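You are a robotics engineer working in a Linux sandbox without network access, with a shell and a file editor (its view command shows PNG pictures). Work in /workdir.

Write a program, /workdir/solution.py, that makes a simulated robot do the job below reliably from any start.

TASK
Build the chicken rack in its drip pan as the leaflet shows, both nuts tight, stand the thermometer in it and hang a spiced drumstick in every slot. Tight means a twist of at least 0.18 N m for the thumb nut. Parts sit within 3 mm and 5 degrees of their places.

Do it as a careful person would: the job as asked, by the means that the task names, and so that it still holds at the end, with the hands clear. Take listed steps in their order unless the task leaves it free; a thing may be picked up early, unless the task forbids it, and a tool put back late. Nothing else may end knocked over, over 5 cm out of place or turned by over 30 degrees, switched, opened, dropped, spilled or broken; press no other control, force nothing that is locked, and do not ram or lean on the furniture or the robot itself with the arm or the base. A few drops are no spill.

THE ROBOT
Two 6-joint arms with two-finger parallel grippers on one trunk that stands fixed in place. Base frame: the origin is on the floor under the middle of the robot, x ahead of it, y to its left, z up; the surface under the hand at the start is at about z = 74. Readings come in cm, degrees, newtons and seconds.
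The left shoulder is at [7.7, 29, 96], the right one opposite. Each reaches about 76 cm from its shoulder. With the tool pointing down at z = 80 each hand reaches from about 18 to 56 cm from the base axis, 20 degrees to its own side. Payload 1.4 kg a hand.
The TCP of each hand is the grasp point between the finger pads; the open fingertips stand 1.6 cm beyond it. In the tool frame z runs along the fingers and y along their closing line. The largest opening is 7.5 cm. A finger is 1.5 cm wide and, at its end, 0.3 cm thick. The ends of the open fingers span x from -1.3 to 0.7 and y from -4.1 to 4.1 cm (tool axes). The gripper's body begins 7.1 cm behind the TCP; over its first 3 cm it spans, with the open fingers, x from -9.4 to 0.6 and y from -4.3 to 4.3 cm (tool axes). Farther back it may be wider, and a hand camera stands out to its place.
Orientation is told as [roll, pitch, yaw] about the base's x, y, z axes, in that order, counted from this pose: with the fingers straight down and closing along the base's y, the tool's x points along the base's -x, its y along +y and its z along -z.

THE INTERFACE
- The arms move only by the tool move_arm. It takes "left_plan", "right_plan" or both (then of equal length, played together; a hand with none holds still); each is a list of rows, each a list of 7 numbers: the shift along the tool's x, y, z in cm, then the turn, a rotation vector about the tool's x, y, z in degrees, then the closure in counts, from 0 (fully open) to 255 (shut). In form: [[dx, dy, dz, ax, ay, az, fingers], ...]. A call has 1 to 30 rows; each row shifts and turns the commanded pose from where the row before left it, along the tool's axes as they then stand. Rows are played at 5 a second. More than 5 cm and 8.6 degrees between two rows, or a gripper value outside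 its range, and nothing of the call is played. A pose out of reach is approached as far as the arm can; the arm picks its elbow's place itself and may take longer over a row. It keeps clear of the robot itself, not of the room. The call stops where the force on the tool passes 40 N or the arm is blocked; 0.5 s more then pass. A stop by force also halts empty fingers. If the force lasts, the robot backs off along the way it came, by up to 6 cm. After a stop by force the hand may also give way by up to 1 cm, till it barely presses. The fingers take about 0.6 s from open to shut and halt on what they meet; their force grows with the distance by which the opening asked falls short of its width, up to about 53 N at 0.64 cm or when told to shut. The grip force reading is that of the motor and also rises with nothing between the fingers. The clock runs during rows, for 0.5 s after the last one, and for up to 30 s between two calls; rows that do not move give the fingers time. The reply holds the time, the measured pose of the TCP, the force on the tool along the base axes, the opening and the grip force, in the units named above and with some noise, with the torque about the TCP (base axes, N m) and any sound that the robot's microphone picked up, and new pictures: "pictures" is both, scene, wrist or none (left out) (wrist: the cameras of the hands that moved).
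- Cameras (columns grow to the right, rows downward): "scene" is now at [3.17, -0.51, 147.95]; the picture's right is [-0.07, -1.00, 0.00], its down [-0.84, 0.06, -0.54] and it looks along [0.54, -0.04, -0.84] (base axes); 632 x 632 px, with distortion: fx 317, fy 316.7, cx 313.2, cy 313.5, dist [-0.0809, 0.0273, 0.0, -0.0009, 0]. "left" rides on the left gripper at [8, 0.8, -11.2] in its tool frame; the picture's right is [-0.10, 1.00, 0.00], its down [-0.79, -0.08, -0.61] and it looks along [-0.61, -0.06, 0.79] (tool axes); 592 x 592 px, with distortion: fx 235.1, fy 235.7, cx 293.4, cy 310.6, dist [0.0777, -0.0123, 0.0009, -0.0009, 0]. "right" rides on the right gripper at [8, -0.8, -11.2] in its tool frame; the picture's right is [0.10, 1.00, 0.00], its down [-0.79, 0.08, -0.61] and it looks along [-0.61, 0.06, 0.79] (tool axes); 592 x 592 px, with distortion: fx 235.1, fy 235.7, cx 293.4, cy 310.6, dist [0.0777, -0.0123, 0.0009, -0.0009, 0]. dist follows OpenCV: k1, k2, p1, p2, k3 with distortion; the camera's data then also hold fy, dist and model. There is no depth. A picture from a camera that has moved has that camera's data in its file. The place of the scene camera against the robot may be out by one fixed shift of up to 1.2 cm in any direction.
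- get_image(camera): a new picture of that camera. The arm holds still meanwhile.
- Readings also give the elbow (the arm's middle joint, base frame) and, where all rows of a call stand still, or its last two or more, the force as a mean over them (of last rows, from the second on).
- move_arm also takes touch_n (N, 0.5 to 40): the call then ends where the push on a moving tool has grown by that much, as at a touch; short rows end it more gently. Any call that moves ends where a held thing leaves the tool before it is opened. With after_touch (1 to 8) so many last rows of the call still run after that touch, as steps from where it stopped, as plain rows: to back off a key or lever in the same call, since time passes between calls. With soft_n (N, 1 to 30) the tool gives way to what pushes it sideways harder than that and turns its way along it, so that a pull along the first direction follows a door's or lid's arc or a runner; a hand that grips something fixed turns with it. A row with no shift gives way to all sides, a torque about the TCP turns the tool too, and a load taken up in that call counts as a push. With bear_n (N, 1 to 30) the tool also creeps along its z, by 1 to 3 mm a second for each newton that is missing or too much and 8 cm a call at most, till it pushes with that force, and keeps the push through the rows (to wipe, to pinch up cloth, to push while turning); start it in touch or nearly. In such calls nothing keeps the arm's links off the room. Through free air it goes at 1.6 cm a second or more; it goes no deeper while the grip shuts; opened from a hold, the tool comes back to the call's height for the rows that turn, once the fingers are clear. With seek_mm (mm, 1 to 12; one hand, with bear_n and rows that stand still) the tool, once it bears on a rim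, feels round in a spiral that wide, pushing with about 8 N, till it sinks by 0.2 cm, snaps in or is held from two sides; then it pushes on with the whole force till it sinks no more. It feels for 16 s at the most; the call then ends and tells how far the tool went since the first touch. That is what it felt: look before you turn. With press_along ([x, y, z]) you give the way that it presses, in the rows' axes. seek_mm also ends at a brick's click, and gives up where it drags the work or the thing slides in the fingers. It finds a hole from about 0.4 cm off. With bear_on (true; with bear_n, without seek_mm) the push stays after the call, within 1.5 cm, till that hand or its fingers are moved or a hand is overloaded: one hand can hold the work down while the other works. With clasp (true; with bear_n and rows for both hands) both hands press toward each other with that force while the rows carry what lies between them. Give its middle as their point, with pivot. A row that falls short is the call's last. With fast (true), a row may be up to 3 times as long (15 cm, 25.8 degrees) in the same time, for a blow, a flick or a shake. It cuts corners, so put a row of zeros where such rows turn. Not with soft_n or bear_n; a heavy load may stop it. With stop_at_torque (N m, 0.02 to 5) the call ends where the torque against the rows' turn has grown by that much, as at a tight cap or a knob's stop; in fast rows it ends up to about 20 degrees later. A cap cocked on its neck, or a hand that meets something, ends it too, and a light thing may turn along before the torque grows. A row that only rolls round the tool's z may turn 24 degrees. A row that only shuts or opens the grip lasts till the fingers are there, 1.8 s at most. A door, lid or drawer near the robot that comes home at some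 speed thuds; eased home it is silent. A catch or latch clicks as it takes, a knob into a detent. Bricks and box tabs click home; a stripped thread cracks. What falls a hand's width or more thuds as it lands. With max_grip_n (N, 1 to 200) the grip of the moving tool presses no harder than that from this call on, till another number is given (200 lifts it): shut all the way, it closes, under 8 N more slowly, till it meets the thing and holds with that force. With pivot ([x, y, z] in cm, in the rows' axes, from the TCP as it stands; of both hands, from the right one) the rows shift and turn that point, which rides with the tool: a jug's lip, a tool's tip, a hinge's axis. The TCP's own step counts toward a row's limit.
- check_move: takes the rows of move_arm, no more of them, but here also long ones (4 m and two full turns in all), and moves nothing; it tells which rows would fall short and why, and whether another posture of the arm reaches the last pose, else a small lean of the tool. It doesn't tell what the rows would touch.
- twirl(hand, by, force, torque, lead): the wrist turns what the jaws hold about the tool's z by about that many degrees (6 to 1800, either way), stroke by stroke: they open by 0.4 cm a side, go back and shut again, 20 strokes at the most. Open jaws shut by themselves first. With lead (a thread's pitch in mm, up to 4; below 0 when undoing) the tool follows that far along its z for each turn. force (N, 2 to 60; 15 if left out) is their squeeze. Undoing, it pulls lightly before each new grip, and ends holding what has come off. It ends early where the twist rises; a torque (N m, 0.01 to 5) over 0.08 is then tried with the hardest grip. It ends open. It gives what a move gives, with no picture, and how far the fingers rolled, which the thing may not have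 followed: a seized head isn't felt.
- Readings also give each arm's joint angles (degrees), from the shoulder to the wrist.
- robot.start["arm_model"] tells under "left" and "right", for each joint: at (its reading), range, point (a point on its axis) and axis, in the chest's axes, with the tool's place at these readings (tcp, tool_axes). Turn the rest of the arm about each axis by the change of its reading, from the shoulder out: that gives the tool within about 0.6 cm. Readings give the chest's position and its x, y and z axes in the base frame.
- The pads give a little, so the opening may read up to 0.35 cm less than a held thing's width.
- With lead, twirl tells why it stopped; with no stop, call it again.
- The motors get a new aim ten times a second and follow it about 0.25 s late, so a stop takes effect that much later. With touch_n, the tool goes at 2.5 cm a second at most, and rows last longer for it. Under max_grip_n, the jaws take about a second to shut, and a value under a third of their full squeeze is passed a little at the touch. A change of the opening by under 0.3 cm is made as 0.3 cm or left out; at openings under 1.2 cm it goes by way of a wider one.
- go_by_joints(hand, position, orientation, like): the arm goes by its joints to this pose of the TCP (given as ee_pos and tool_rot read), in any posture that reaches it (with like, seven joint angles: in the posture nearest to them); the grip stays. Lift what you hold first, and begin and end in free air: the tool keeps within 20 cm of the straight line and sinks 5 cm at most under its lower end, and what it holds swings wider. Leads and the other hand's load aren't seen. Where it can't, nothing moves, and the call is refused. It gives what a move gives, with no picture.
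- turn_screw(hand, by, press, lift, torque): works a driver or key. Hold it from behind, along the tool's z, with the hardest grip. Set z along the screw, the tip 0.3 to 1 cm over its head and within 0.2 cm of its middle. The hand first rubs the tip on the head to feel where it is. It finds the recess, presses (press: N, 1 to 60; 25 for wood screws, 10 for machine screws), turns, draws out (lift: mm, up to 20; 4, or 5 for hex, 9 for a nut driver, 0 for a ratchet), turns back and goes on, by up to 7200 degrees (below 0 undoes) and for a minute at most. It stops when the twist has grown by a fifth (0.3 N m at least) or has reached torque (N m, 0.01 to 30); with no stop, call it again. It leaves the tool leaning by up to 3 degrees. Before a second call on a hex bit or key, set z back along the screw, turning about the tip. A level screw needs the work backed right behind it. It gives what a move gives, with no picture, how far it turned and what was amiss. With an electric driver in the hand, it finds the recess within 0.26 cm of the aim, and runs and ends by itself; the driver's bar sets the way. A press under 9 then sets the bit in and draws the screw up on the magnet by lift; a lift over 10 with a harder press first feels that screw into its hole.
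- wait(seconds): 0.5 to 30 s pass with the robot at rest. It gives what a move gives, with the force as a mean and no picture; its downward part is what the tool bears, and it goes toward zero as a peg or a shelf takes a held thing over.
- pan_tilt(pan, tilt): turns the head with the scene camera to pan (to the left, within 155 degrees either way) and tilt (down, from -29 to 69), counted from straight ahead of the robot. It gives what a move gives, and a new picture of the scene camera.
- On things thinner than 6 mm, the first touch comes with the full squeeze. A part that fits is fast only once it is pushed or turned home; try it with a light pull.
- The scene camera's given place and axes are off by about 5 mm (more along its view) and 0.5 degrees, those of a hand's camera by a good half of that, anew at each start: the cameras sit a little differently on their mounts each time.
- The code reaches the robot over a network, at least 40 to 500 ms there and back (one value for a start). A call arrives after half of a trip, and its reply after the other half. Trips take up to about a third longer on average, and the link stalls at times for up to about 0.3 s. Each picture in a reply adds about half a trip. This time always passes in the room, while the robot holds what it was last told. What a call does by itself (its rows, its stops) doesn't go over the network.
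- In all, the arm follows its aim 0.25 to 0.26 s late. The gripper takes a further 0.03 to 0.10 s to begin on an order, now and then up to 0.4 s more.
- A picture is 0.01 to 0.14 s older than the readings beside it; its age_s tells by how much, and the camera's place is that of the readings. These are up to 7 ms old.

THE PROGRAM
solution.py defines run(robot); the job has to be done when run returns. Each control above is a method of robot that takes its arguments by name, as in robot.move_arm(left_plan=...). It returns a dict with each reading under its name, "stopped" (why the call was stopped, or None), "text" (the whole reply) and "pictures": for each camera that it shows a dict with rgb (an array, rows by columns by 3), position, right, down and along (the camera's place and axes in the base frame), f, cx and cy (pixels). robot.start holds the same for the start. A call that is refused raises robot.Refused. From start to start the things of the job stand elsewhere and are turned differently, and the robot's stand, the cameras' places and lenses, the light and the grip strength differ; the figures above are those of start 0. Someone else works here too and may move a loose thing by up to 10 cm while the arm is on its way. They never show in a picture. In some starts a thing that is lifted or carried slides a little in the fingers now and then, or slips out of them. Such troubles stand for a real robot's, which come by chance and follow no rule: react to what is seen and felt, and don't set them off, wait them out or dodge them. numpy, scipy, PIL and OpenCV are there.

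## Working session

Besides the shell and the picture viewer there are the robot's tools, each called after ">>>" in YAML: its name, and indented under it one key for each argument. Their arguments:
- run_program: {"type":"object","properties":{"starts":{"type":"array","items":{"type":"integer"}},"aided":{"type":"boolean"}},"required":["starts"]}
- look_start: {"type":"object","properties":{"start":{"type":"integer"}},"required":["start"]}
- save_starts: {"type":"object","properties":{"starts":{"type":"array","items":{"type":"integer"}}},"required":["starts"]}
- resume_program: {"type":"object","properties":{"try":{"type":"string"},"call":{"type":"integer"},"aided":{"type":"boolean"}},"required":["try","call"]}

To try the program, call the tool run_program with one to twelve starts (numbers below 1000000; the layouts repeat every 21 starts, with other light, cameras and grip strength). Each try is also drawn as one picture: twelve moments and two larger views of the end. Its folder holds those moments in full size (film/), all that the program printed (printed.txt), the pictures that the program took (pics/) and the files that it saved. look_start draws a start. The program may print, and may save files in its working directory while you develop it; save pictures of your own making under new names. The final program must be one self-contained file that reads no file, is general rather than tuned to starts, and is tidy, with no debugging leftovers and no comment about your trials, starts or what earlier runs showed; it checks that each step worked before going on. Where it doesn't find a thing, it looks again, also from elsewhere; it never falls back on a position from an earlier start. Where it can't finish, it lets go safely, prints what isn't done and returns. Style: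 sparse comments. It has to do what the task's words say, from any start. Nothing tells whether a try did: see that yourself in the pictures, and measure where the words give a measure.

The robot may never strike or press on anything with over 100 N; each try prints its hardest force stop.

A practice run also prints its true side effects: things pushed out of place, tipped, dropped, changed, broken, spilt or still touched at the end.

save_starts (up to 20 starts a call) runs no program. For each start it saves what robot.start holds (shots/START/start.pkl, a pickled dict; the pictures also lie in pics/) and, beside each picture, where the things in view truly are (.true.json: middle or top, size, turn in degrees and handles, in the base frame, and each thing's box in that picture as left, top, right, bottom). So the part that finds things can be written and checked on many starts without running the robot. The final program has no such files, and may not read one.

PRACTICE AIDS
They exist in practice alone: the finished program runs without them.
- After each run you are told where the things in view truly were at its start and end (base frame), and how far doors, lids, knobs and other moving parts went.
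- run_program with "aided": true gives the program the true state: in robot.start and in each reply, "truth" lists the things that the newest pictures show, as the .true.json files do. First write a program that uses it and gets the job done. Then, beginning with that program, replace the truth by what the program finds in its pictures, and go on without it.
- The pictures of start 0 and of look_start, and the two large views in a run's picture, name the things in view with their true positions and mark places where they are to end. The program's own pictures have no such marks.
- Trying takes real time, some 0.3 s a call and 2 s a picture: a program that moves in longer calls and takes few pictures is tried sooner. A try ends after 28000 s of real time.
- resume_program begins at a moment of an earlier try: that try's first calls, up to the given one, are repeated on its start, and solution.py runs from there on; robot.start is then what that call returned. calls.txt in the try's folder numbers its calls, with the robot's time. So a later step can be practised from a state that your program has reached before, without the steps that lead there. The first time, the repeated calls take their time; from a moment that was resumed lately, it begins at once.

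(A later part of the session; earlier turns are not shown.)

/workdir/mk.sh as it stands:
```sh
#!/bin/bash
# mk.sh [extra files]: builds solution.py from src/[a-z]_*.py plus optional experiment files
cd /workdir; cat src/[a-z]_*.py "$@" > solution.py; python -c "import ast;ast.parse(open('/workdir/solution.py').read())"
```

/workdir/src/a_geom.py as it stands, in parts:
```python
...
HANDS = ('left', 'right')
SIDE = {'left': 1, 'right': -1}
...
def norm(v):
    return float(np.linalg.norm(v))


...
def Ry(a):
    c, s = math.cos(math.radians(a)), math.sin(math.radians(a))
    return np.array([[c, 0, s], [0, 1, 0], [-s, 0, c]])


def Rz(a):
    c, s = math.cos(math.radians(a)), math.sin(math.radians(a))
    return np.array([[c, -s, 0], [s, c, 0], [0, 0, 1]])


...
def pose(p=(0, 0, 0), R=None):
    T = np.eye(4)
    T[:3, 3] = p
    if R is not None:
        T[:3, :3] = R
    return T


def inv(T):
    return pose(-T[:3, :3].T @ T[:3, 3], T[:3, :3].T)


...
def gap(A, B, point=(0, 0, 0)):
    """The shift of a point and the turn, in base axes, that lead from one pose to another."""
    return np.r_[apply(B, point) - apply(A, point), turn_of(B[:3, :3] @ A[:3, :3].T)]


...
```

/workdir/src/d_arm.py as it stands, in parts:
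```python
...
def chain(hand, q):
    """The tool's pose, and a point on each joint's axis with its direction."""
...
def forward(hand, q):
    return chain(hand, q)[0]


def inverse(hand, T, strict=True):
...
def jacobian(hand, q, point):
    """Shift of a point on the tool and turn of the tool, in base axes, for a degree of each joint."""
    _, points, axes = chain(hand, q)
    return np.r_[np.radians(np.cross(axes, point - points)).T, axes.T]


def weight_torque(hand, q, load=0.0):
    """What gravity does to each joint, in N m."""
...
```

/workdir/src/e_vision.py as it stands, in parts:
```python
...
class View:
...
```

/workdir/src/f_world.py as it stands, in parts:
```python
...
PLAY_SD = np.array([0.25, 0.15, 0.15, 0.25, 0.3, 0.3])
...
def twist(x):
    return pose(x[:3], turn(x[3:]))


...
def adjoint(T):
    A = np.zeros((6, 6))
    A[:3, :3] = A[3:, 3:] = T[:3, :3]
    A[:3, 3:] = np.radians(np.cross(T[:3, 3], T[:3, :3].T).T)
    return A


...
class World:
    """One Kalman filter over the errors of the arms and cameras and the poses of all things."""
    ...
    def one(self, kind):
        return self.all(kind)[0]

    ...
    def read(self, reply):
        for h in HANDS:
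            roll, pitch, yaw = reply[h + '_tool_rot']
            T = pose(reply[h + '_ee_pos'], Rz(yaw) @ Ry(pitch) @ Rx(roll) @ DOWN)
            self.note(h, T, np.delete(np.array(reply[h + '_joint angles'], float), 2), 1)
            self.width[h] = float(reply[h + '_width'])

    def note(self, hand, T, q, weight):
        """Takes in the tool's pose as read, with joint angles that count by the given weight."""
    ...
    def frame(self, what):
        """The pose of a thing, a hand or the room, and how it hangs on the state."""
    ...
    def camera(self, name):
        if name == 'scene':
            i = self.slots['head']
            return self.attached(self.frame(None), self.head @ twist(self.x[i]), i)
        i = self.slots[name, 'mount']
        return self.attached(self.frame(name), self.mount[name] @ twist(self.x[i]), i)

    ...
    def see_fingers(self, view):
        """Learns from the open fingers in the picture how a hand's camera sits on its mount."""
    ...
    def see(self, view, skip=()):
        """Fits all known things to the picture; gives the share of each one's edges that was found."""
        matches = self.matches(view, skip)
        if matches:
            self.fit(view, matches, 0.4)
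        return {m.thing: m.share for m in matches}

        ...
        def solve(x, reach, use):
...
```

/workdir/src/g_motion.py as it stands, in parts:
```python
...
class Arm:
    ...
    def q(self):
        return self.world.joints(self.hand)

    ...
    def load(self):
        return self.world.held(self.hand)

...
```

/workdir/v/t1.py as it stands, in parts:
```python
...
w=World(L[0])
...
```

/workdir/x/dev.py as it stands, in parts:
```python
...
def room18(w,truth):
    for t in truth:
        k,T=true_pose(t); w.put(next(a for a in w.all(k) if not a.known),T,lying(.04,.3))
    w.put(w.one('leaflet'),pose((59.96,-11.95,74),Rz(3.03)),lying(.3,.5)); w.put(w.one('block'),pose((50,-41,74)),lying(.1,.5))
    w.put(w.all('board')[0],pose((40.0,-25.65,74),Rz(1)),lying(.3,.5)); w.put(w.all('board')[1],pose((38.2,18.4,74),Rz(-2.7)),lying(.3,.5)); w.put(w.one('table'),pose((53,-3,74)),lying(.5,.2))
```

>>> run_program:
  starts: [18,39,60]
  aided: true

```text
start 18: the program ran to its end; ended at 692 s after 330 calls; force stops 0; side effects: none; picture: runs/009_start18/film.png
truly, at the start (base frame, cm): drip pan middle [37.3, -1.6, 75.0], turned -89.0 degrees; rack upright middle [25.3, -45.1, 82.2], turned -70.0 degrees; rack upright middle [43.4, -42.5, 82.2], turned -77.0 degrees; cross brace middle [44.3, 45.6, 74.6], turned -91.0 degrees; slotted rail middle [46.4, 34.6, 75.0], turned -93.0 degrees; oven thermometer middle [63.8, -45.3, 75.8], turned 141.0 degrees; spiced drumstick middle [24.4, 19.3, 76.5], turned 177.0 degrees; spiced drumstick middle [31.4, 19.0, 76.5], turned 177.0 degrees; spiced drumstick middle [38.4, 18.6, 76.5], turned 177.0 degrees; spiced drumstick middle [45.4, 18.3, 76.5], turned 177.0 degrees; spiced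 drumstick middle [52.4, 18.0, 76.5], turned 177.0 degrees; spiced drumstick middle [26.5, -26.1, 76.5], turned 1.0 degrees; spiced drumstick middle [33.5, -26.0, 76.5], turned 1.0 degrees; spiced drumstick middle [40.5, -25.9, 76.5], turned 1.0 degrees; spiced drumstick middle [47.5, -25.7, 76.5], turned 1.0 degrees; spiced drumstick middle [54.5, -25.6, 76.5], turned 1.0 degrees
truly, at the end (base frame, cm): drip pan middle [37.3, -1.6, 75.0], turned -89.0 degrees; rack upright middle [25.3, -45.1, 82.2], turned -70.0 degrees; rack upright middle [43.4, -42.5, 82.2], turned -77.0 degrees; cross brace middle [44.3, 45.6, 74.6], turned -91.0 degrees; slotted rail middle [46.4, 34.6, 75.0], turned -93.0 degrees; oven thermometer middle [63.8, -45.3, 75.8], turned 141.0 degrees; spiced drumstick middle [24.4, 19.3, 76.5], turned 177.0 degrees; spiced drumstick middle [31.4, 19.0, 76.5], turned 177.0 degrees; spiced drumstick middle [38.4, 18.6, 76.5], turned 177.0 degrees; spiced drumstick middle [45.4, 18.3, 76.5], turned 177.0 degrees; spiced drumstick middle [52.4, 18.0, 76.5], turned 177.0 degrees; spiced drumstick middle [26.5, -26.1, 76.5], turned 1.0 degrees; spiced drumstick middle [33.5, -26.0, 76.5], turned 1.0 degrees; spiced drumstick middle [40.5, -25.9, 76.5], turned 1.0 degrees; spiced drumstick middle [47.5, -25.7, 76.5], turned 1.0 degrees; spiced drumstick middle [54.5, -25.6, 76.5], turned 1.0 degrees
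-0.2  0.9]
left [ 27.35  24.88 107.85  58.66  98.44  96.35] [ 0.04  0.26  0.45 -0.02 -0.36  0.14] [ 1.7  0.  -0.6]
left [ -7.6    7.21 136.86  11.25  60.4   99.45] [ 0.12 -0.08  0.2   0.04  0.86  0.33] [0.  0.  1.1]
left [  2.54  15.1  122.5   37.87  89.69  13.93] [ 0.05  0.08  0.53 -0.05 -0.18 -0.16] [-1.9  0.1 -0.1]
left [ 16.87  26.05 109.89  67.85  73.79  13.72] [ 0.08 -0.    0.39 -0.33  0.52 -0.21] [-1.4  0.5  0.1]
left [ 35.25  69.56  31.29  65.95  82.55 -98.35] [ 0.04 -0.08 -0.4  -0.21 -0.1  -0.16] [-3.9  1.6  0.2]
left [ 27.16  42.24  81.53  78.88  56.28 -28.96] [-0.01  0.51  0.15 -0.15  0.47  0.38] [ 1.6 -0.3 -1.1]
left [ -8.15  12.12 128.55  46.73  95.46 -55.55] [-0.14  0.14  0.26 -0.35 -0.51 -0.04] [1.9 0.2 1.4]
left [ 57.3   31.62  93.99  31.69 105.21 -63.7 ] [ 0.13 -0.07  0.42 -0.2  -0.12 -0.1 ] [0.  1.1 0.8]
left [  9.96  16.6  105.7   70.58  99.45 -84.7 ] [ 0.04 -0.13  0.49 -0.27  0.04 -0.01] [ 1.6 -0.2 -0.5]
left [ 46.03   4.65 119.42  48.87 106.82 -17.75] [ 0.21  0.03  0.12 -0.29 -0.18  0.45] [ 0.5 -1.  -0.7]
left [ 22.25  21.23 108.87  63.62  83.66  77.07] [ 0.06  0.03  0.25 -0.    0.3   0.37] [-0.5 -0.5 -0.2]
left [38.33 60.08 54.76 67.93 55.49 -9.55] [ 0.09 -0.25  0.18  0.14  0.69  0.21] [-3.4  1.7 -0.3]
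left [ -1.19   4.27 131.14  22.94  87.89 -85.26] [-0.08 -0.04  0.13 -0.06 -0.09  0.18] [ 2.1 -0.7  0.9]
left [ 23.06  25.05 105.46  59.82 115.48  61.32] [ 0.08  0.1   0.16  0.29 -0.35  0.3 ] [-1.  1.  1.]
left [ 29.35  22.79 103.51  53.75  85.28  67.65] [ 0.22  0.42  0.42 -0.47  0.64  0.47] [-0.7  0.6 -0.9]
left [57.96 47.26 71.59 45.8  63.88 59.71] [ 0.1   0.01 -0.19 -0.35  0.64 -0.14] [-0.3  0.7 -0.1]
left [10.81 48.5  71.08 61.59 54.77 67.22] [-0.17 -0.18 -0.24  0.16  0.39  0.2 ] [-1.7 -0.4  0.5]
time: 691.5
left_ee_pos: [22.68, 50.01, 104.25]
left_tool_rot: [0.1, -20.8, 49.9]
left_force: [1.1, 0.7, 0.4]
left_ft_torque: [0.03, 0.01, 0.01]
left_width: 7.5
left_grasp_force: 0.1
left_joint angles: [-50.1, -10.5, 0.0, 99.7, 69.9, 90.1, -0.2]
left_elbow: [4.21, 27.8, 121.99]
right_ee_pos: [22.3, -49.66, 104.05]
right_tool_rot: [0.1, -20.4, -49.8]
right_force: [0.0, 0.2, -0.7]
right_ft_torque: [0.0, 0.01, 0.01]
right_width: 7.5
right_grasp_force: 0.1
right_joint angles: [-50.5, -11.3, 0.0, 100.7, 70.1, 89.6, -0.6]
right_elbow: [4.0, -27.61, 121.9]
left joints allow a turn about the tool's z of: [120.0, -120.0]
chest position: [-0.01, 0.02, 96.01]
chest axes: [[1.0, 0.0, 0.0], [0.0, 1.0, 0.0], [0.0, 0.0, 1.0]]
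head pan, tilt: [-10.5, 63.5]

start 39: the program ran to its end; ended at 749 s after 331 calls; force stops 0; side effects: none; picture: runs/009_start39/film.png
truly, at the start (base frame, cm): drip pan middle [37.3, -1.6, 75.0], turned -89.0 degrees; rack upright middle [25.3, -45.1, 82.2], turned -70.0 degrees; rack upright middle [43.4, -42.5, 82.2], turned -77.0 degrees; cross brace middle [44.3, 45.6, 74.6], turned -91.0 degrees; slotted rail middle [46.4, 34.6, 75.0], turned -93.0 degrees; oven thermometer middle [63.8, -45.3, 75.8], turned 141.0 degrees; spiced drumstick middle [24.4, 19.3, 76.5], turned 177.0 degrees; spiced drumstick middle [31.4, 19.0, 76.5], turned 177.0 degrees; spiced drumstick middle [38.4, 18.6, 76.5], turned 177.0 degrees; spiced drumstick middle [45.4, 18.3, 76.5], turned 177.0 degrees; spiced drumstick middle [52.4, 18.0, 76.5], turned 177.0 degrees; spiced drumstick middle [26.5, -26.1, 76.5], turned 1.0 degrees; spiced drumstick middle [33.5, -26.0, 76.5], turned 1.0 degrees; spiced drumstick middle [40.5, -25.9, 76.5], turned 1.0 degrees; spiced drumstick middle [47.5, -25.7, 76.5], turned 1.0 degrees; spiced drumstick middle [54.5, -25.6, 76.5], turned 1.0 degrees
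truly, at the end (base frame, cm): drip pan middle [37.3, -1.6, 75.0], turned -89.0 degrees; rack upright middle [25.3, -45.1, 82.2], turned -70.0 degrees; rack upright middle [43.4, -42.5, 82.2], turned -77.0 degrees; cross brace middle [44.3, 45.6, 74.6], turned -91.0 degrees; slotted rail middle [46.4, 34.6, 75.0], turned -93.0 degrees; oven thermometer middle [63.8, -45.3, 75.8], turned 141.0 degrees; spiced drumstick middle [24.4, 19.3, 76.5], turned 177.0 degrees; spiced drumstick middle [31.4, 19.0, 76.5], turned 177.0 degrees; spiced drumstick middle [38.4, 18.6, 76.5], turned 177.0 degrees; spiced drumstick middle [45.4, 18.3, 76.5], turned 177.0 degrees; spiced drumstick middle [52.4, 18.0, 76.5], turned 177.0 degrees; spiced drumstick middle [26.5, -26.1, 76.5], turned 1.0 degrees; spiced drumstick middle [33.5, -26.0, 76.5], turned 1.0 degrees; spiced drumstick middle [40.5, -25.9, 76.5], turned 1.0 degrees; spiced drumstick middle [47.5, -25.7, 76.5], turned 1.0 degrees; spiced drumstick middle [54.5, -25.6, 76.5], turned 1.0 degrees
t [ 27.35  24.88 107.85  58.66  98.44  96.35] [ 0.18  0.06  0.33  0.28 -0.26  0.22] [ 0.6 -0.2 -0.5]
left [ -7.6    7.21 136.86  11.25  60.4   99.45] [ 0.09 -0.26  0.37 -0.16  0.54  0.55] [1.6 0.4 0. ]
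left [  2.54  15.1  122.5   37.87  89.69  13.93] [ 0.25 -0.19  0.55  0.08 -0.17 -0.01] [-1.2 -0.5 -0.1]
left [ 16.87  26.05 109.89  67.85  73.79  13.72] [ 0.41 -0.35  0.38 -0.11  0.28 -0.13] [-1.8  1.1 -0.1]
left [ 35.25  69.56  31.29  65.95  82.55 -98.35] [ 0.17 -1.3   1.4  -0.5  -0.06 -0.05] [-2.3  2.   0.2]
left [ 27.16  42.24  81.53  78.88  56.28 -28.96] [-0.08  0.2   0.38 -0.02  0.4   0.34] [ 1.2 -0.5 -0.6]
left [ -8.15  12.12 128.55  46.73  95.46 -55.55] [-0.2   0.02  0.01 -0.   -0.38 -0.27] [ 2.5 -0.1  0.4]
left [ 57.3   31.62  93.99  31.69 105.21 -63.7 ] [ 0.17 -0.27  0.35  0.21 -0.12 -0.01] [-1.7  2.1 -0.4]
left [  9.96  16.6  105.7   70.58  99.45 -84.7 ] [-0.06 -0.4   0.49  0.32  0.04 -0.27] [ 1.  -0.4 -0.1]
left [ 46.03   4.65 119.42  48.87 106.82 -17.75] [ 0.11  0.08 -0.24  0.39 -0.51  0.28] [ 1.2 -0.8  0.4]
left [ 22.25  21.23 108.87  63.62  83.66  77.07] [-0.05 -0.18  0.53 -0.    0.16  0.1 ] [-1.4  1.  -0.3]
left [38.33 60.08 54.76 67.93 55.49 -9.55] [ 0.23 -0.79  0.91 -0.03  0.39 -0.04] [-2.   1.7  0.3]
left [ -1.19   4.27 131.14  22.94  87.89 -85.26] [-0.05 -0.28 -0.02  0.22 -0.28  0.13] [ 0.2 -0.4  0.3]
left [ 23.06  25.05 105.46  59.82 115.48  61.32] [ 0.03 -0.42  0.54  0.15 -0.54 -0.11] [-1.8  1.5 -1.1]
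left [ 29.35  22.79 103.51  53.75  85.28  67.65] [ 0.21 -0.06  0.73 -0.32  0.43  0.41] [ 0.6  1.  -1.1]
left [57.96 47.26 71.59 45.8  63.88 59.71] [ 0.1  -0.39  0.19  0.11  0.36 -0.08] [-1.2  1.8 -0.3]
left [10.81 48.5  71.08 61.59 54.77 67.22] [-0.21 -0.5   0.11  0.52  0.59  0.19] [-3.2 -0.4  0.7]
time: 748.4
left_ee_pos: [22.78, 50.11, 104.32]
left_tool_rot: [0.1, -20.9, 49.7]
left_force: [1.7, 0.8, 0.6]
left_ft_torque: [0.03, -0.01, 0.01]
left_width: 7.49
left_grasp_force: 0.0
left_joint angles: [-50.2, -10.2, 0.0, 99.4, 69.9, 89.9, -0.5]
left_elbow: [4.29, 28.02, 122.01]
right_ee_pos: [22.38, -49.88, 103.95]
right_tool_rot: [0.3, -20.4, -49.7]
right_force: [0.0, -0.1, 0.8]
right_ft_torque: [-0.04, 0.02, 0.0]
right_width: 7.49
right_grasp_force: 0.1
right_joint angles: [-50.8, -10.9, 0.0, 100.8, 69.7, 89.3, -1.1]
right_elbow: [4.09, -27.69, 121.89]
left joints allow a turn about the tool's z of: [120.0, -130.0]
chest position: [0.01, 0.0, 96.0]
chest axes: [[1.0, 0.0, 0.0], [0.0, 1.0, 0.0], [0.0, 0.0, 1.0]]
head pan, tilt: [-10.5, 58.3]

start 60: the program ran to its end; ended at 743 s after 331 calls; force stops 0; side effects: none; picture: runs/009_start60/film.png
truly, at the start (base frame, cm): drip pan middle [37.3, -1.6, 75.0], turned -89.0 degrees; rack upright middle [25.3, -45.1, 82.2], turned -70.0 degrees; rack upright middle [43.4, -42.5, 82.2], turned -77.0 degrees; cross brace middle [44.3, 45.6, 74.6], turned -91.0 degrees; slotted rail middle [46.4, 34.6, 75.0], turned -93.0 degrees; oven thermometer middle [63.8, -45.3, 75.8], turned 141.0 degrees; spiced drumstick middle [24.4, 19.3, 76.5], turned 177.0 degrees; spiced drumstick middle [31.4, 19.0, 76.5], turned 177.0 degrees; spiced drumstick middle [38.4, 18.6, 76.5], turned 177.0 degrees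; spiced drumstick middle [45.4, 18.3, 76.5], turned 177.0 degrees; spiced drumstick middle [52.4, 18.0, 76.5], turned 177.0 degrees; spiced drumstick middle [26.5, -26.1, 76.5], turned 1.0 degrees; spiced drumstick middle [33.5, -26.0, 76.5], turned 1.0 degrees; spiced drumstick middle [40.5, -25.9, 76.5], turned 1.0 degrees; spiced drumstick middle [47.5, -25.7, 76.5], turned 1.0 degrees; spiced drumstick middle [54.5, -25.6, 76.5], turned 1.0 degrees
truly, at the end (base frame, cm): drip pan middle [42.2, -9.4, 75.0], turned -89.0 degrees; rack upright middle [25.3, -45.1, 82.2], turned -70.0 degrees; rack upright middle [43.4, -42.5, 82.2], turned -77.0 degrees; cross brace middle [44.3, 45.6, 74.6], turned -91.0 degrees; slotted rail middle [46.4, 34.6, 75.0], turned -93.0 degrees; oven thermometer middle [63.8, -45.3, 75.8], turned 141.0 degrees; spiced drumstick middle [24.4, 19.3, 76.5], turned 177.0 degrees; spiced drumstick middle [31.4, 19.0, 76.5], turned 177.0 degrees; spiced drumstick middle [38.4, 18.6, 76.5], turned 177.0 degrees; spiced drumstick middle [45.4, 18.3, 76.5], turned 177.0 degrees; spiced drumstick middle [52.4, 18.0, 76.5], turned 177.0 degrees; spiced drumstick middle [26.5, -26.1, 76.5], turned 1.0 degrees; spiced drumstick middle [33.5, -26.0, 76.5], turned 1.0 degrees; spiced drumstick middle [40.5, -25.9, 76.5], turned 1.0 degrees; spiced drumstick middle [47.5, -25.7, 76.5], turned 1.0 degrees; spiced drumstick middle [54.5, -25.6, 76.5], turned 1.0 degrees
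t [ 27.35  24.88 107.85  58.66  98.44  96.35] [ 0.09  0.22  0.13 -0.06 -0.11  0.25] [ 1.3 -0.3 -0.3]
left [ -7.6    7.21 136.86  11.25  60.4   99.45] [-0.19  0.12 -0.19  0.25  0.3   0.14] [ 0.6  0.5 -0.3]
left [  2.54  15.1  122.5   37.87  89.69  13.93] [ 0.19 -0.02  0.31  0.17 -0.07  0.16] [-2.   0.5 -0.5]
left [ 16.87  26.05 109.89  67.85  73.79  13.72] [ 0.13 -0.15  0.23 -0.2   0.34 -0.21] [-1.1  0.3  0. ]
left [ 35.25  69.56  31.29  65.95  82.55 -98.35] [ 0.08  0.06 -0.91 -0.16 -0.26 -0.25] [-1.   1.4 -0.5]
left [ 27.16  42.24  81.53  78.88  56.28 -28.96] [-0.1   0.81 -0.14  0.27  0.38  0.06] [ 2.8 -1.  -0.5]
left [ -8.15  12.12 128.55  46.73  95.46 -55.55] [-0.04  0.31 -0.09  0.02 -0.4  -0.13] [1.3 0.1 1.5]
left [ 57.3   31.62  93.99  31.69 105.21 -63.7 ] [ 0.1  -0.17  0.13  0.33 -0.23  0.08] [-1.3  2.3  0.4]
left [  9.96  16.6  105.7   70.58  99.45 -84.7 ] [-0.07  0.06 -0.02  0.03 -0.03 -0.22] [ 2.3 -0.4 -1.2]
left [ 46.03   4.65 119.42  48.87 106.82 -17.75] [ 0.16  0.18 -0.26  0.11 -0.16  0.18] [ 1.5 -1.3  0.4]
left [ 22.25  21.23 108.87  63.62  83.66  77.07] [ 0.02 -0.29  0.43 -0.03  0.19  0.46] [-1.9  0.6  0.4]
left [38.33 60.08 54.76 67.93 55.49 -9.55] [ 0.19 -0.6   0.61  0.14  0.39 -0.19] [-3.1  2.2  0.5]
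left [ -1.19   4.27 131.14  22.94  87.89 -85.26] [-0.02  0.22 -0.37  0.36 -0.28 -0.02] [ 1.  -0.9  0.9]
left [ 23.06  25.05 105.46  59.82 115.48  61.32] [ 0.24  0.21 -0.01  0.33 -0.32  0.27] [-1.3  1.2 -0.6]
left [ 29.35  22.79 103.51  53.75  85.28  67.65] [ 0.34  0.47 -0.04 -0.    0.44  0.42] [ 0.4  0.1 -0.6]
left [57.96 47.26 71.59 45.8  63.88 59.71] [ 0.1  -0.32  0.32  0.12  0.38 -0.14] [-2.3  1.8 -0.2]
left [10.81 48.5  71.08 61.59 54.77 67.22] [-0.11 -0.18  0.01  0.35  0.56  0.19] [-2.7 -0.7 -0.3]
time: 742.8
left_ee_pos: [22.84, 50.16, 104.27]
left_tool_rot: [0.0, -20.7, 50.0]
left_force: [1.6, 0.2, 0.3]
left_ft_torque: [0.01, -0.02, 0.01]
left_width: 7.5
left_grasp_force: 0.1
left_joint angles: [-50.1, -9.9, 0.0, 99.2, 70.0, 90.0, -0.1]
left_elbow: [4.41, 28.1, 122.01]
right_ee_pos: [22.37, -49.62, 104.23]
right_tool_rot: [0.2, -20.9, -49.9]
right_force: [-0.3, 0.2, 0.7]
right_ft_torque: [0.02, -0.03, 0.01]
right_width: 7.5
right_grasp_force: 0.1
right_joint angles: [-50.4, -11.6, 0.0, 100.6, 70.1, 89.6, -0.4]
right_elbow: [3.91, -27.51, 121.88]
left joints allow a turn about the tool's z of: [120.0, -120.0]
chest position: [-0.0, -0.01, 95.99]
chest axes: [[1.0, 0.0, 0.0], [0.0, 1.0, 0.0], [0.0, 0.0, 1.0]]
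head pan, tilt: [-10.4, 68.8]
```

```bash
ls /workdir/runs
```

```text
002_start1
003_start18
004_start18
005_start18
006_start8
007_start10
008_start10
009_start18
009_start39
009_start60
```

```bash
cd /workdir/v; cat >> lib.py <<'E'
def load_log(d):
    L=pickle.load(open('/workdir/runs/%s/log.pkl'%d,'rb'))
    for n,kw,r in L:
        if r.get('pictures'): r={**r,'pictures':{c:{**p,'rgb':cv2.imdecode(p['rgb'],1)} for c,p in r['pictures'].items()}}
        yield n,kw,r
E
cat > t3.py <<'E'
from lib import *
for s in (18,39,60):
  R=pickle.load(open(f'../runs/009_start{s}/rec.pkl','rb'))
  for h in HANDS:
    d=np.array([r[2] for r in R if r[0]==h]); got=np.array([r[3] for r in R if r[0]==h]); lb=np.array([r[5] for r in R if r[0]==h]); n=np.array([r[1] for r in R if r[0]==h])
    print(s,h)
    for j in range(6):
        up=(got[:,j]>.4); dn=(got[:,j]<-.4); sm=abs(d[:,j])<.4; e=(got-d)[:,j]*np.sign(d[:,j])
        print('  j%d lag+ %.2f±%.2f lag- %.2f±%.2f  small err %.2f±%.2f  big err %.2f±%.2f'%(j+1,lb[up,j].mean(),lb[up,j].std(),lb[dn,j].mean(),lb[dn,j].std(),e[sm].mean(),e[sm].std(),e[~sm].mean(),e[~sm].std()))
E
python t3.py
cat > t4.py <<'E'
from lib import *
exec(open('../x/dev.py').read())
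out={}
for s in (18,39,60):
    L=list(load_log(f'009_start{s}')); w=World(L[0][2]); room18(w,L[0][2]['truth'])
    PLAY_SD[:]=.6
    for h in HANDS: w.see_fingers(View(h,L[0][2]['pictures'][h]))
    for rep in range(2):
      rows=[]; prev=None
      for n,kw,r in L[1:]:
        if n=='move_arm': prev=dict(w.q); w.read(r); continue
        h=kw['camera']; v=View(h,r['pictures'][h]); qa=w.q[h]; w.note(h,v.told@inv(w.mount[h]),w.q[h],.1)
        sh=w.see(v,skip=[w.one('pan')] if s==60 else []); T,J=w.frame(h)
        rows.append(dict(h=h,q=w.q[h],dq=w.q[h]-prev[h],creep=w.q[h]-qa,C=w.camera(h)[0],mount=w.mount[h]@twist(w.x[w.slots[h,'mount']]),share=np.mean(list(sh.values())),n=len(sh),told=w.told[h]))
    print(s,[round(r['share'],1) for r in rows].count(.8),min(r['share'] for r in rows),np.std([r['creep'] for r in rows],0))
    out[s]=rows
pickle.dump(out,open('cal.pkl','wb'))
E
python t4.py
```

```text
18 left
  j1 lag+ 0.26±0.09 lag- -0.27±0.12  small err 0.03±0.07  big err 0.19±0.11
  j2 lag+ 1.14±0.13 lag- -1.76±0.21  small err -0.10±0.12  big err -0.56±0.33
  j3 lag+ 0.82±0.27 lag- -0.86±0.36  small err -0.08±0.12  big err -0.17±0.31
  j4 lag+ 0.57±0.28 lag- -0.66±0.26  small err -0.01±0.15  big err 0.01±0.27
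  j5 lag+ 0.64±0.14 lag- -0.77±0.14  small err -0.03±0.08  big err -0.14±0.16
  j6 lag+ 0.33±0.12 lag- -0.62±0.12  small err 0.03±0.16  big err 0.15±0.19
18 right
  j1 lag+ 0.28±0.14 lag- -0.46±0.12  small err 0.02±0.10  big err 0.07±0.16
  j2 lag+ 1.14±0.16 lag- -1.26±0.13  small err -0.08±0.10  big err -0.26±0.17
  j3 lag+ 0.44±0.17 lag- -1.25±0.24  small err -0.12±0.14  big err -0.36±0.42
  j4 lag+ 0.97±0.19 lag- -0.58±0.11  small err -0.07±0.13  big err -0.19±0.21
  j5 lag+ 0.86±0.12 lag- -0.39±0.15  small err 0.01±0.12  big err -0.06±0.26
  j6 lag+ 0.54±0.15 lag- -0.70±0.11  small err -0.01±0.11  big err -0.01±0.15
39 left
  j1 lag+ 0.25±0.13 lag- -0.27±0.18  small err 0.05±0.07  big err 0.18±0.17
  j2 lag+ 1.27±0.26 lag- -1.60±0.23  small err -0.10±0.11  big err -0.53±0.29
  j3 lag+ 0.69±0.34 lag- -0.66±0.37  small err -0.08±0.15  big err -0.19±0.41
  j4 lag+ 0.49±0.29 lag- -0.78±0.22  small err -0.03±0.16  big err -0.09±0.32
  j5 lag+ 0.80±0.15 lag- -0.62±0.16  small err -0.03±0.08  big err -0.15±0.17
  j6 lag+ 0.45±0.17 lag- -0.45±0.15  small err 0.07±0.18  big err 0.17±0.16
39 right
  j1 lag+ 0.27±0.14 lag- -0.44±0.10  small err 0.03±0.08  big err 0.08±0.15
  j2 lag+ 1.30±0.25 lag- -1.09±0.19  small err -0.08±0.11  big err -0.24±0.24
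  j3 lag+ -0.35±0.22 lag- -1.76±0.19  small err -0.11±0.22  big err -0.70±0.63
  j4 lag+ 1.37±0.20 lag- -0.12±0.29  small err -0.09±0.23  big err -0.42±0.52
  j5 lag+ 0.68±0.11 lag- -0.63±0.16  small err 0.01±0.10  big err -0.07±0.13
  j6 lag+ 0.65±0.14 lag- -0.60±0.10  small err -0.01±0.10  big err 0.01±0.14
60 left
  j1 lag+ 0.26±0.13 lag- -0.26±0.09  small err 0.05±0.07  big err 0.19±0.12
  j2 lag+ 1.32±0.24 lag- -1.57±0.18  small err -0.08±0.11  big err -0.50±0.21
  j3 lag+ 0.64±0.22 lag- -0.80±0.31  small err -0.06±0.13  big err -0.07±0.30
  j4 lag+ 0.58±0.30 lag- -0.70±0.27  small err 0.01±0.17  big err -0.07±0.25
  j5 lag+ 0.82±0.13 lag- -0.72±0.13  small err -0.03±0.09  big err -0.19±0.12
  j6 lag+ 0.48±0.11 lag- -0.48±0.11  small err 0.06±0.15  big err 0.15±0.12
60 right
  j1 lag+ 0.11±0.09 lag- -0.61±0.12  small err 0.02±0.14  big err 0.02±0.26
  j2 lag+ 0.95±0.15 lag- -1.49±0.14  small err -0.10±0.12  big err -0.37±0.25
  j3 lag+ 0.67±0.23 lag- -0.81±0.23  small err -0.05±0.12  big err -0.10±0.26
  j4 lag+ 0.72±0.21 lag- -0.70±0.25  small err -0.05±0.15  big err -0.11±0.20
  j5 lag+ 0.44±0.14 lag- -0.86±0.13  small err -0.02±0.11  big err -0.12±0.23
  j6 lag+ 0.58±0.12 lag- -0.74±0.11  small err -0.01±0.09  big err -0.05±0.14
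18 2 0.7476029204609295 [0.09 0.08 0.14 0.06 0.06 0.1 ]
39 4 0.8211360431810998 [0.09 0.11 0.16 0.07 0.05 0.09]
60 7 0.6905455390929542 [0.08 0.05 0.13 0.1  0.07 0.08]
```

```bash
cd /workdir/v; grep -v '^left\|^right' ../runs/009_start39/printed.txt | head -8 | cut -c1-300; cat > t5.py <<'E'
from lib import *
L=list(load_log('009_start39'))
S=[r for n,kw,r in L if n=='move_arm' and 'right_plan' in kw][10:100]
for k in ('left_ee_pos','left_tool_rot','left_joint angles','left_force','left_ft_torque','left_width','left_elbow'): print(k,np.std([r[k] for r in S],0).round(3).tolist())
p=[r for n,kw,r in L if n=='get_image'][0]['pictures']['right']; print({k:v for k,v in p.items() if k!='rgb'})
import collections
print(collections.Counter(l[:60] for n,kw,r in L for l in r['text'].split('\n') if not l.startswith(('left_','right_','time','chest','head'))).most_common()[-12:])
w=World(L[0][2]); D=[]
for n,kw,r in L[1:]:
    if n=='move_arm':
        w.read(r); h='left' if 'left_plan' in kw else 'right'; D.append(inverse(h,w.told[h],False)-np.delete(r[h+'_joint angles'],2))
print(np.mean(D,0),np.std(D,0))
E
python t5.py
cat > t6.py <<'E'
from lib import *
from scipy.optimize import least_squares
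out=pickle.load(open('cal.pkl','rb'))
def feats(name,h,r):
    q=r['q']; T=forward(h,q); J=jacobian(h,q,T[:3,3]); _,pts,axes=chain(h,q)
    if name=='off': return J
    if name=='sag': return J*weight_torque(h,q)*[0,.1,.1,.5,.5,.5]
    if name=='back': return J*np.sign(r['dq'])*.3
    if name=='gsign': return J*np.tanh(weight_torque(h,q)/.1)*.3
    if name=='gain': return J*(q-[20,25,100,40,90,0])/50
    if name=='sin': return np.c_[J*np.sin(np.radians(q)),J*np.cos(np.radians(q))]
    if name=='sin2': return np.c_[J*np.sin(2*np.radians(q)),J*np.cos(2*np.radians(q))]*.5
    if name=='base': return adjoint(pose(pts[0]-T[:3,3]))*.5
    if name=='tool': return np.kron(np.eye(2),T[:3,:3])*.5
    if name=='links':
        R=[Rz(-SIDE[h]*q[0])@Ry(a) for a in (0,q[1],q[1]+q[2],q[1]+q[2]+q[3])]; R.append(T[:3,:3]@Rz(SIDE[h]*q[5]))
        return np.hstack([adjoint(pose(p-T[:3,3],r_))*[.1,.1,.1,.3,.3,.3] for p,r_ in zip(pts[1:],R)])
for model in ['off','off sag','off sag back','off sag gsign','off sag gain','off sag sin','off sag base','off sag tool','off sag base tool links','off sag back gain','off sag back sin','off sag back sin sin2','off sag back base','off sag back base tool','off sag back sin base tool','off sag back sin base tool links gsign']:
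    res=[];X_=[]
    for s in out:
      for h in HANDS:
        rows=[r for r in out[s] if r['h']==h]
        y=np.array([gap(forward(h,r['q']),r['C']@inv(rows[-1]['mount'])) for r in rows]); A=np.array([np.hstack([feats(n,h,r) for n in model.split()]) for r in rows])
        W=np.array([10,10,10,6,6,6]); e=[]
        for i in range(len(y)):
            k=np.arange(len(y))!=i; a=(A[k]*W[:,None]).reshape(-1,A.shape[2]); x=np.linalg.solve(a.T@a+np.eye(a.shape[1]),a.T@(y[k]*W).ravel()); e.append(y[i]-A[i]@x)
        res.append(np.sqrt(np.mean(np.square(e),0))); X_.append(x)
    print('%-42s'%model,np.sqrt(np.mean(np.square(res),0)).round(3).tolist(),np.linalg.norm(np.array(res)[:,:3],axis=1))
    if model in sys.argv[1:]: print(np.array(X_))
E
python t6.py 'off sag back gain'
```

```text
time: 748.4
chest position: [0.01, 0.0, 96.0]
chest axes: [[1.0, 0.0, 0.0], [0.0, 1.0, 0.0], [0.0, 0.0, 1.0]]
head pan, tilt: [-10.5, 58.3]
left_ee_pos [0.021, 0.009, 0.051]
left_tool_rot [0.129, 0.215, 0.119]
left_joint angles [0.05, 0.162, 0.0, 0.079, 0.121, 0.105, 0.072]
left_force [0.475, 0.456, 0.517]
left_ft_torque [0.022, 0.021, 0.022]
left_width 0.0
left_elbow [0.036, 0.057, 0.035]
{'position': array([ 42.57, -18.47,  91.42]), 'right': array([-0.64,  0.71,  0.29]), 'down': array([0.69, 0.37, 0.63]), 'along': array([ 0.34,  0.6 , -0.72]), 'f': 235.1, 'cx': 293.4, 'cy': 310.6, 'fy': 235.7, 'dist': array([ 0.08, -0.01,  0.  , -0.  ,  0.  ]), 'model': 'radial', 'age_s': 0.092}
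[("left joints allow a turn about the tool's z of: [70.0, -160.", 1), ("left joints allow a turn about the tool's z of: [80.0, -170.", 1), ("left joints allow a turn about the tool's z of: [170.0, -60.", 1), ("left joints allow a turn about the tool's z of: [90.0, -160.", 1), ("left joints allow a turn about the tool's z of: [230.0, -10.", 1), ("left joints allow a turn about the tool's z of: [10.0, 0.0]", 1), ("left joints allow a turn about the tool's z of: [60.0, -190.", 1), ("left joints allow a turn about the tool's z of: [50.0, -190.", 1), ("left joints allow a turn about the tool's z of: [210.0, -30.", 1), ("left joints allow a turn about the tool's z of: [200.0, -40.", 1), ("left joints allow a turn about the tool's z of: [180.0, -50.", 1), ("left joints allow a turn about the tool's z of: [120.0, -130", 1)]
[ 0.   -0.01 -0.02  0.03 -0.   -0.  ] [0.04 0.05 0.08 0.07 0.04 0.05]
off                                        [0.155, 0.219, 0.144, 0.33, 0.312, 0.193] [0.27 0.35 0.25 0.34 0.27 0.33]
off sag                                    [0.121, 0.201, 0.109, 0.269, 0.162, 0.192] [0.2  0.32 0.19 0.31 0.21 0.29]
off sag back                               [0.094, 0.144, 0.103, 0.261, 0.163, 0.107] [0.17 0.24 0.16 0.23 0.17 0.21]
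off sag gsign                              [0.121, 0.199, 0.108, 0.27, 0.164, 0.195] [0.2  0.32 0.19 0.31 0.2  0.29]
off sag gain                               [0.101, 0.151, 0.113, 0.265, 0.166, 0.222] [0.21 0.23 0.19 0.21 0.21 0.22]
off sag sin                                [0.103, 0.154, 0.113, 0.263, 0.176, 0.227] [0.21 0.24 0.2  0.21 0.22 0.23]
off sag base                               [0.092, 0.131, 0.059, 0.135, 0.152, 0.2] [0.17 0.17 0.16 0.16 0.18 0.18]
off sag tool                               [0.117, 0.194, 0.107, 0.261, 0.176, 0.191] [0.18 0.32 0.17 0.31 0.18 0.29]
off sag base tool links                    [0.077, 0.113, 0.048, 0.108, 0.137, 0.192] [0.14 0.16 0.14 0.14 0.14 0.15]
off sag back gain                          [0.084, 0.113, 0.108, 0.26, 0.166, 0.148] [0.17 0.19 0.16 0.18 0.17 0.18]
[[-0.22 -1.64  0.84 -1.23 -0.95 -0.35  0.    1.24  0.29  1.07  0.33 -0.05 -0.56 -0.27 -0.21 -0.13 -0.41 -0.16  0.1  -0.2  -0.01 -0.1  -0.16  0.01]
 [-0.74  0.35 -1.58  1.46 -0.49 -0.04  0.    0.68  0.94  1.69  0.44 -0.06 -0.57 -0.44 -0.13 -0.21 -0.29 -0.19 -0.38 -0.26  0.09  0.2  -0.2   0.06]
 [-0.31 -1.64  0.79 -1.36 -0.91 -0.44  0.    1.27  0.53  1.11  0.29 -0.04 -0.54 -0.28 -0.24 -0.15 -0.34 -0.19  0.11 -0.22  0.02  0.02 -0.15  0.02]
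 [-0.73  0.23 -1.56  1.39 -0.46  0.06  0.    0.83  1.04  1.7   0.4  -0.05 -0.53 -0.25 -0.07 -0.12 -0.49 -0.19 -0.38 -0.39  0.16  0.29 -0.04  0.05]
 [-0.28 -1.22  1.05 -1.41 -0.94 -0.36  0.    0.61  0.22  1.31  0.23 -0.02 -0.62 -0.24 -0.23 -0.15 -0.41 -0.11  0.12  0.05 -0.13  0.   -0.11 -0.01]
 [-0.76  0.49 -1.47  1.51 -0.38 -0.19  0.    0.53  0.78  1.45  0.46 -0.01 -0.54 -0.39 -0.16 -0.33 -0.38 -0.15 -0.31 -0.21  0.01 -0.03 -0.    0.03]]
off sag back sin                           [0.084, 0.117, 0.11, 0.26, 0.181, 0.15] [0.17 0.19 0.16 0.18 0.18 0.19]
off sag back sin sin2                      [0.085, 0.118, 0.104, 0.258, 0.186, 0.162] [0.17 0.2  0.15 0.18 0.17 0.19]
off sag back base                          [0.066, 0.071, 0.054, 0.13, 0.134, 0.062] [0.13 0.09 0.11 0.08 0.13 0.12]
off sag back base tool                     [0.044, 0.046, 0.045, 0.095, 0.128, 0.06] [0.07 0.08 0.07 0.06 0.09 0.09]
off sag back sin base tool                 [0.047, 0.046, 0.052, 0.089, 0.124, 0.06] [0.07 0.08 0.08 0.07 0.11 0.09]
off sag back sin base tool links gsign     [0.039, 0.047, 0.049, 0.082, 0.112, 0.06] [0.07 0.06 0.08 0.05 0.11 0.09]
```

```bash
cd /workdir/v
python t6.py 'off sag back base tool' | grep -A12 'off sag back base tool' | head -13; cat > t5.py <<'E'
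from lib import *
L=list(load_log('009_start39'))
S=[r for n,kw,r in L if n=='move_arm' and 'right_plan' in kw][10:100]
for r in S[::6]: print(r['time'],r['left_ee_pos'],r['left_tool_rot'],r['left_joint angles'],r['chest position'],r['chest axes'][0],r['head pan, tilt'])
p=[r for n,kw,r in L if n=='get_image'][0]['pictures']['right']; print(p['position'].tolist(),p['right'].tolist())
for n,kw,r in L:
    if 'reach' in r['text'] or r['stopped']: print(r['text'][:300])
E
python t5.py
```

```text
off sag back base tool                     [0.044, 0.046, 0.045, 0.095, 0.128, 0.06] [0.07 0.08 0.07 0.06 0.09 0.09]
[[-0.27 -0.18  0.27 -0.92 -1.19 -0.34  0.    0.52  0.08  1.07  1.13 -0.01 -0.57 -0.25 -0.15 -0.13 -0.33 -0.13 -0.53 -0.04 -0.16  0.11 -1.29  0.13 -0.14  0.19 -0.05 -0.04 -0.29  0.16]
 [-0.38  0.28 -0.18  1.43 -0.71  0.25  0.    0.22  0.61  1.03  1.43  0.   -0.66 -0.26 -0.18 -0.25 -0.17 -0.2   1.17  0.01 -0.57  0.11 -1.51 -0.19  0.06  0.07 -0.19 -0.2  -0.29  0.12]
 [-0.3  -0.09  0.19 -0.97 -1.19 -0.38  0.    0.47  0.22  1.01  1.28 -0.01 -0.55 -0.24 -0.17 -0.14 -0.28 -0.15 -0.52  0.04 -0.19  0.16 -1.36  0.15 -0.08  0.18 -0.02 -0.02 -0.2   0.18]
 [-0.34  0.41 -0.19  1.29 -0.72  0.36  0.    0.15  0.74  1.07  1.36  0.01 -0.65 -0.14 -0.04 -0.1  -0.19 -0.21  1.17 -0.05 -0.45  0.17 -1.56 -0.17  0.11 -0.05 -0.11 -0.09 -0.21  0.18]
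 [-0.25 -0.46  0.41 -0.87 -1.17 -0.3   0.    0.68 -0.12  1.13  0.89  0.01 -0.6  -0.26 -0.19 -0.14 -0.31 -0.16 -0.48  0.1  -0.37  0.04 -1.22  0.12 -0.15  0.15 -0.06 -0.1  -0.22  0.14]
 [-0.4   0.63 -0.28  1.38 -0.59  0.1   0.    0.16  0.35  1.09  0.92  0.03 -0.64 -0.24 -0.13 -0.24 -0.18 -0.25  0.94 -0.06 -0.48  0.09 -1.59 -0.2   0.06  0.13 -0.2  -0.32 -0.13  0.04]]
off sag back sin base tool                 [0.047, 0.046, 0.052, 0.089, 0.124, 0.06] [0.07 0.08 0.08 0.07 0.11 0.09]
off sag back sin base tool links gsign     [0.039, 0.047, 0.049, 0.082, 0.112, 0.06] [0.07 0.06 0.08 0.05 0.11 0.09]
49.2 [22.66, 50.09, 104.1] [-0.1, -20.8, 50.7] [-50.3, -10.4, 0.0, 100.0, 69.6, 90.1, 0.3] [0.01, 0.0, 96.0] [1.0, 0.0, 0.0] [-10.5, 58.3]
76.8 [22.64, 50.07, 104.08] [-0.1, -20.9, 50.8] [-50.4, -10.6, 0.0, 100.2, 69.5, 90.0, 0.4] [0.01, 0.0, 96.0] [1.0, 0.0, 0.0] [-10.5, 58.3]
106.3 [22.63, 50.04, 104.1] [-0.2, -20.9, 50.8] [-50.4, -10.7, 0.0, 100.3, 69.5, 90.0, 0.4] [0.01, 0.0, 96.0] [1.0, 0.0, 0.0] [-10.5, 58.3]
135.6 [22.64, 50.04, 104.12] [-0.3, -21.0, 50.9] [-50.4, -10.7, 0.0, 100.3, 69.4, 89.9, 0.4] [0.01, 0.0, 96.0] [1.0, 0.0, 0.0] [-10.5, 58.3]
167.4 [22.62, 50.05, 104.15] [-0.3, -21.2, 51.0] [-50.5, -10.8, 0.0, 100.3, 69.3, 89.9, 0.5] [0.01, 0.0, 96.0] [1.0, 0.0, 0.0] [-10.5, 58.3]
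198.9 [22.64, 50.05, 104.17] [-0.4, -21.3, 51.0] [-50.5, -10.9, 0.0, 100.3, 69.3, 89.8, 0.5] [0.01, 0.0, 96.0] [1.0, 0.0, 0.0] [-10.5, 58.3]
225.1 [22.65, 50.05, 104.19] [-0.4, -21.3, 51.0] [-50.5, -10.9, 0.0, 100.3, 69.3, 89.8, 0.5] [0.01, 0.0, 96.0] [1.0, 0.0, 0.0] [-10.5, 58.3]
233.9 [22.65, 50.05, 104.19] [-0.4, -21.3, 51.0] [-50.5, -10.9, 0.0, 100.3, 69.2, 89.8, 0.5] [0.01, 0.0, 96.0] [1.0, 0.0, 0.0] [-10.5, 58.3]
242.7 [22.65, 50.05, 104.2] [-0.4, -21.4, 51.0] [-50.5, -10.9, 0.0, 100.3, 69.2, 89.8, 0.5] [0.01, 0.0, 96.0] [1.0, 0.0, 0.0] [-10.5, 58.3]
251.5 [22.65, 50.05, 104.2] [-0.4, -21.4, 51.1] [-50.5, -11.0, 0.0, 100.3, 69.2, 89.8, 0.5] [0.01, 0.0, 96.0] [1.0, 0.0, 0.0] [-10.5, 58.3]
260.3 [22.68, 50.05, 104.22] [-0.5, -21.4, 51.1] [-50.5, -11.0, 0.0, 100.3, 69.2, 89.8, 0.5] [0.01, 0.0, 96.0] [1.0, 0.0, 0.0] [-10.5, 58.3]
269.1 [22.68, 50.05, 104.22] [-0.5, -21.4, 51.1] [-50.5, -11.0, 0.0, 100.4, 69.2, 89.7, 0.5] [0.01, 0.0, 96.0] [1.0, 0.0, 0.0] [-10.5, 58.3]
277.8 [22.68, 50.05, 104.23] [-0.5, -21.4, 51.1] [-50.5, -11.0, 0.0, 100.4, 69.2, 89.7, 0.5] [0.01, 0.0, 96.0] [1.0, 0.0, 0.0] [-10.5, 58.3]
286.5 [22.69, 50.05, 104.23] [-0.5, -21.5, 51.1] [-50.5, -11.0, 0.0, 100.4, 69.2, 89.7, 0.6] [0.01, 0.0, 96.0] [1.0, 0.0, 0.0] [-10.5, 58.3]
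295.2 [22.69, 50.05, 104.23] [-0.5, -21.5, 51.1] [-50.5, -11.0, 0.0, 100.4, 69.2, 89.7, 0.6] [0.01, 0.0, 96.0] [1.0, 0.0, 0.0] [-10.5, 58.3]
[42.57, -18.47, 91.42] [-0.6418, 0.7099, 0.2899]
```

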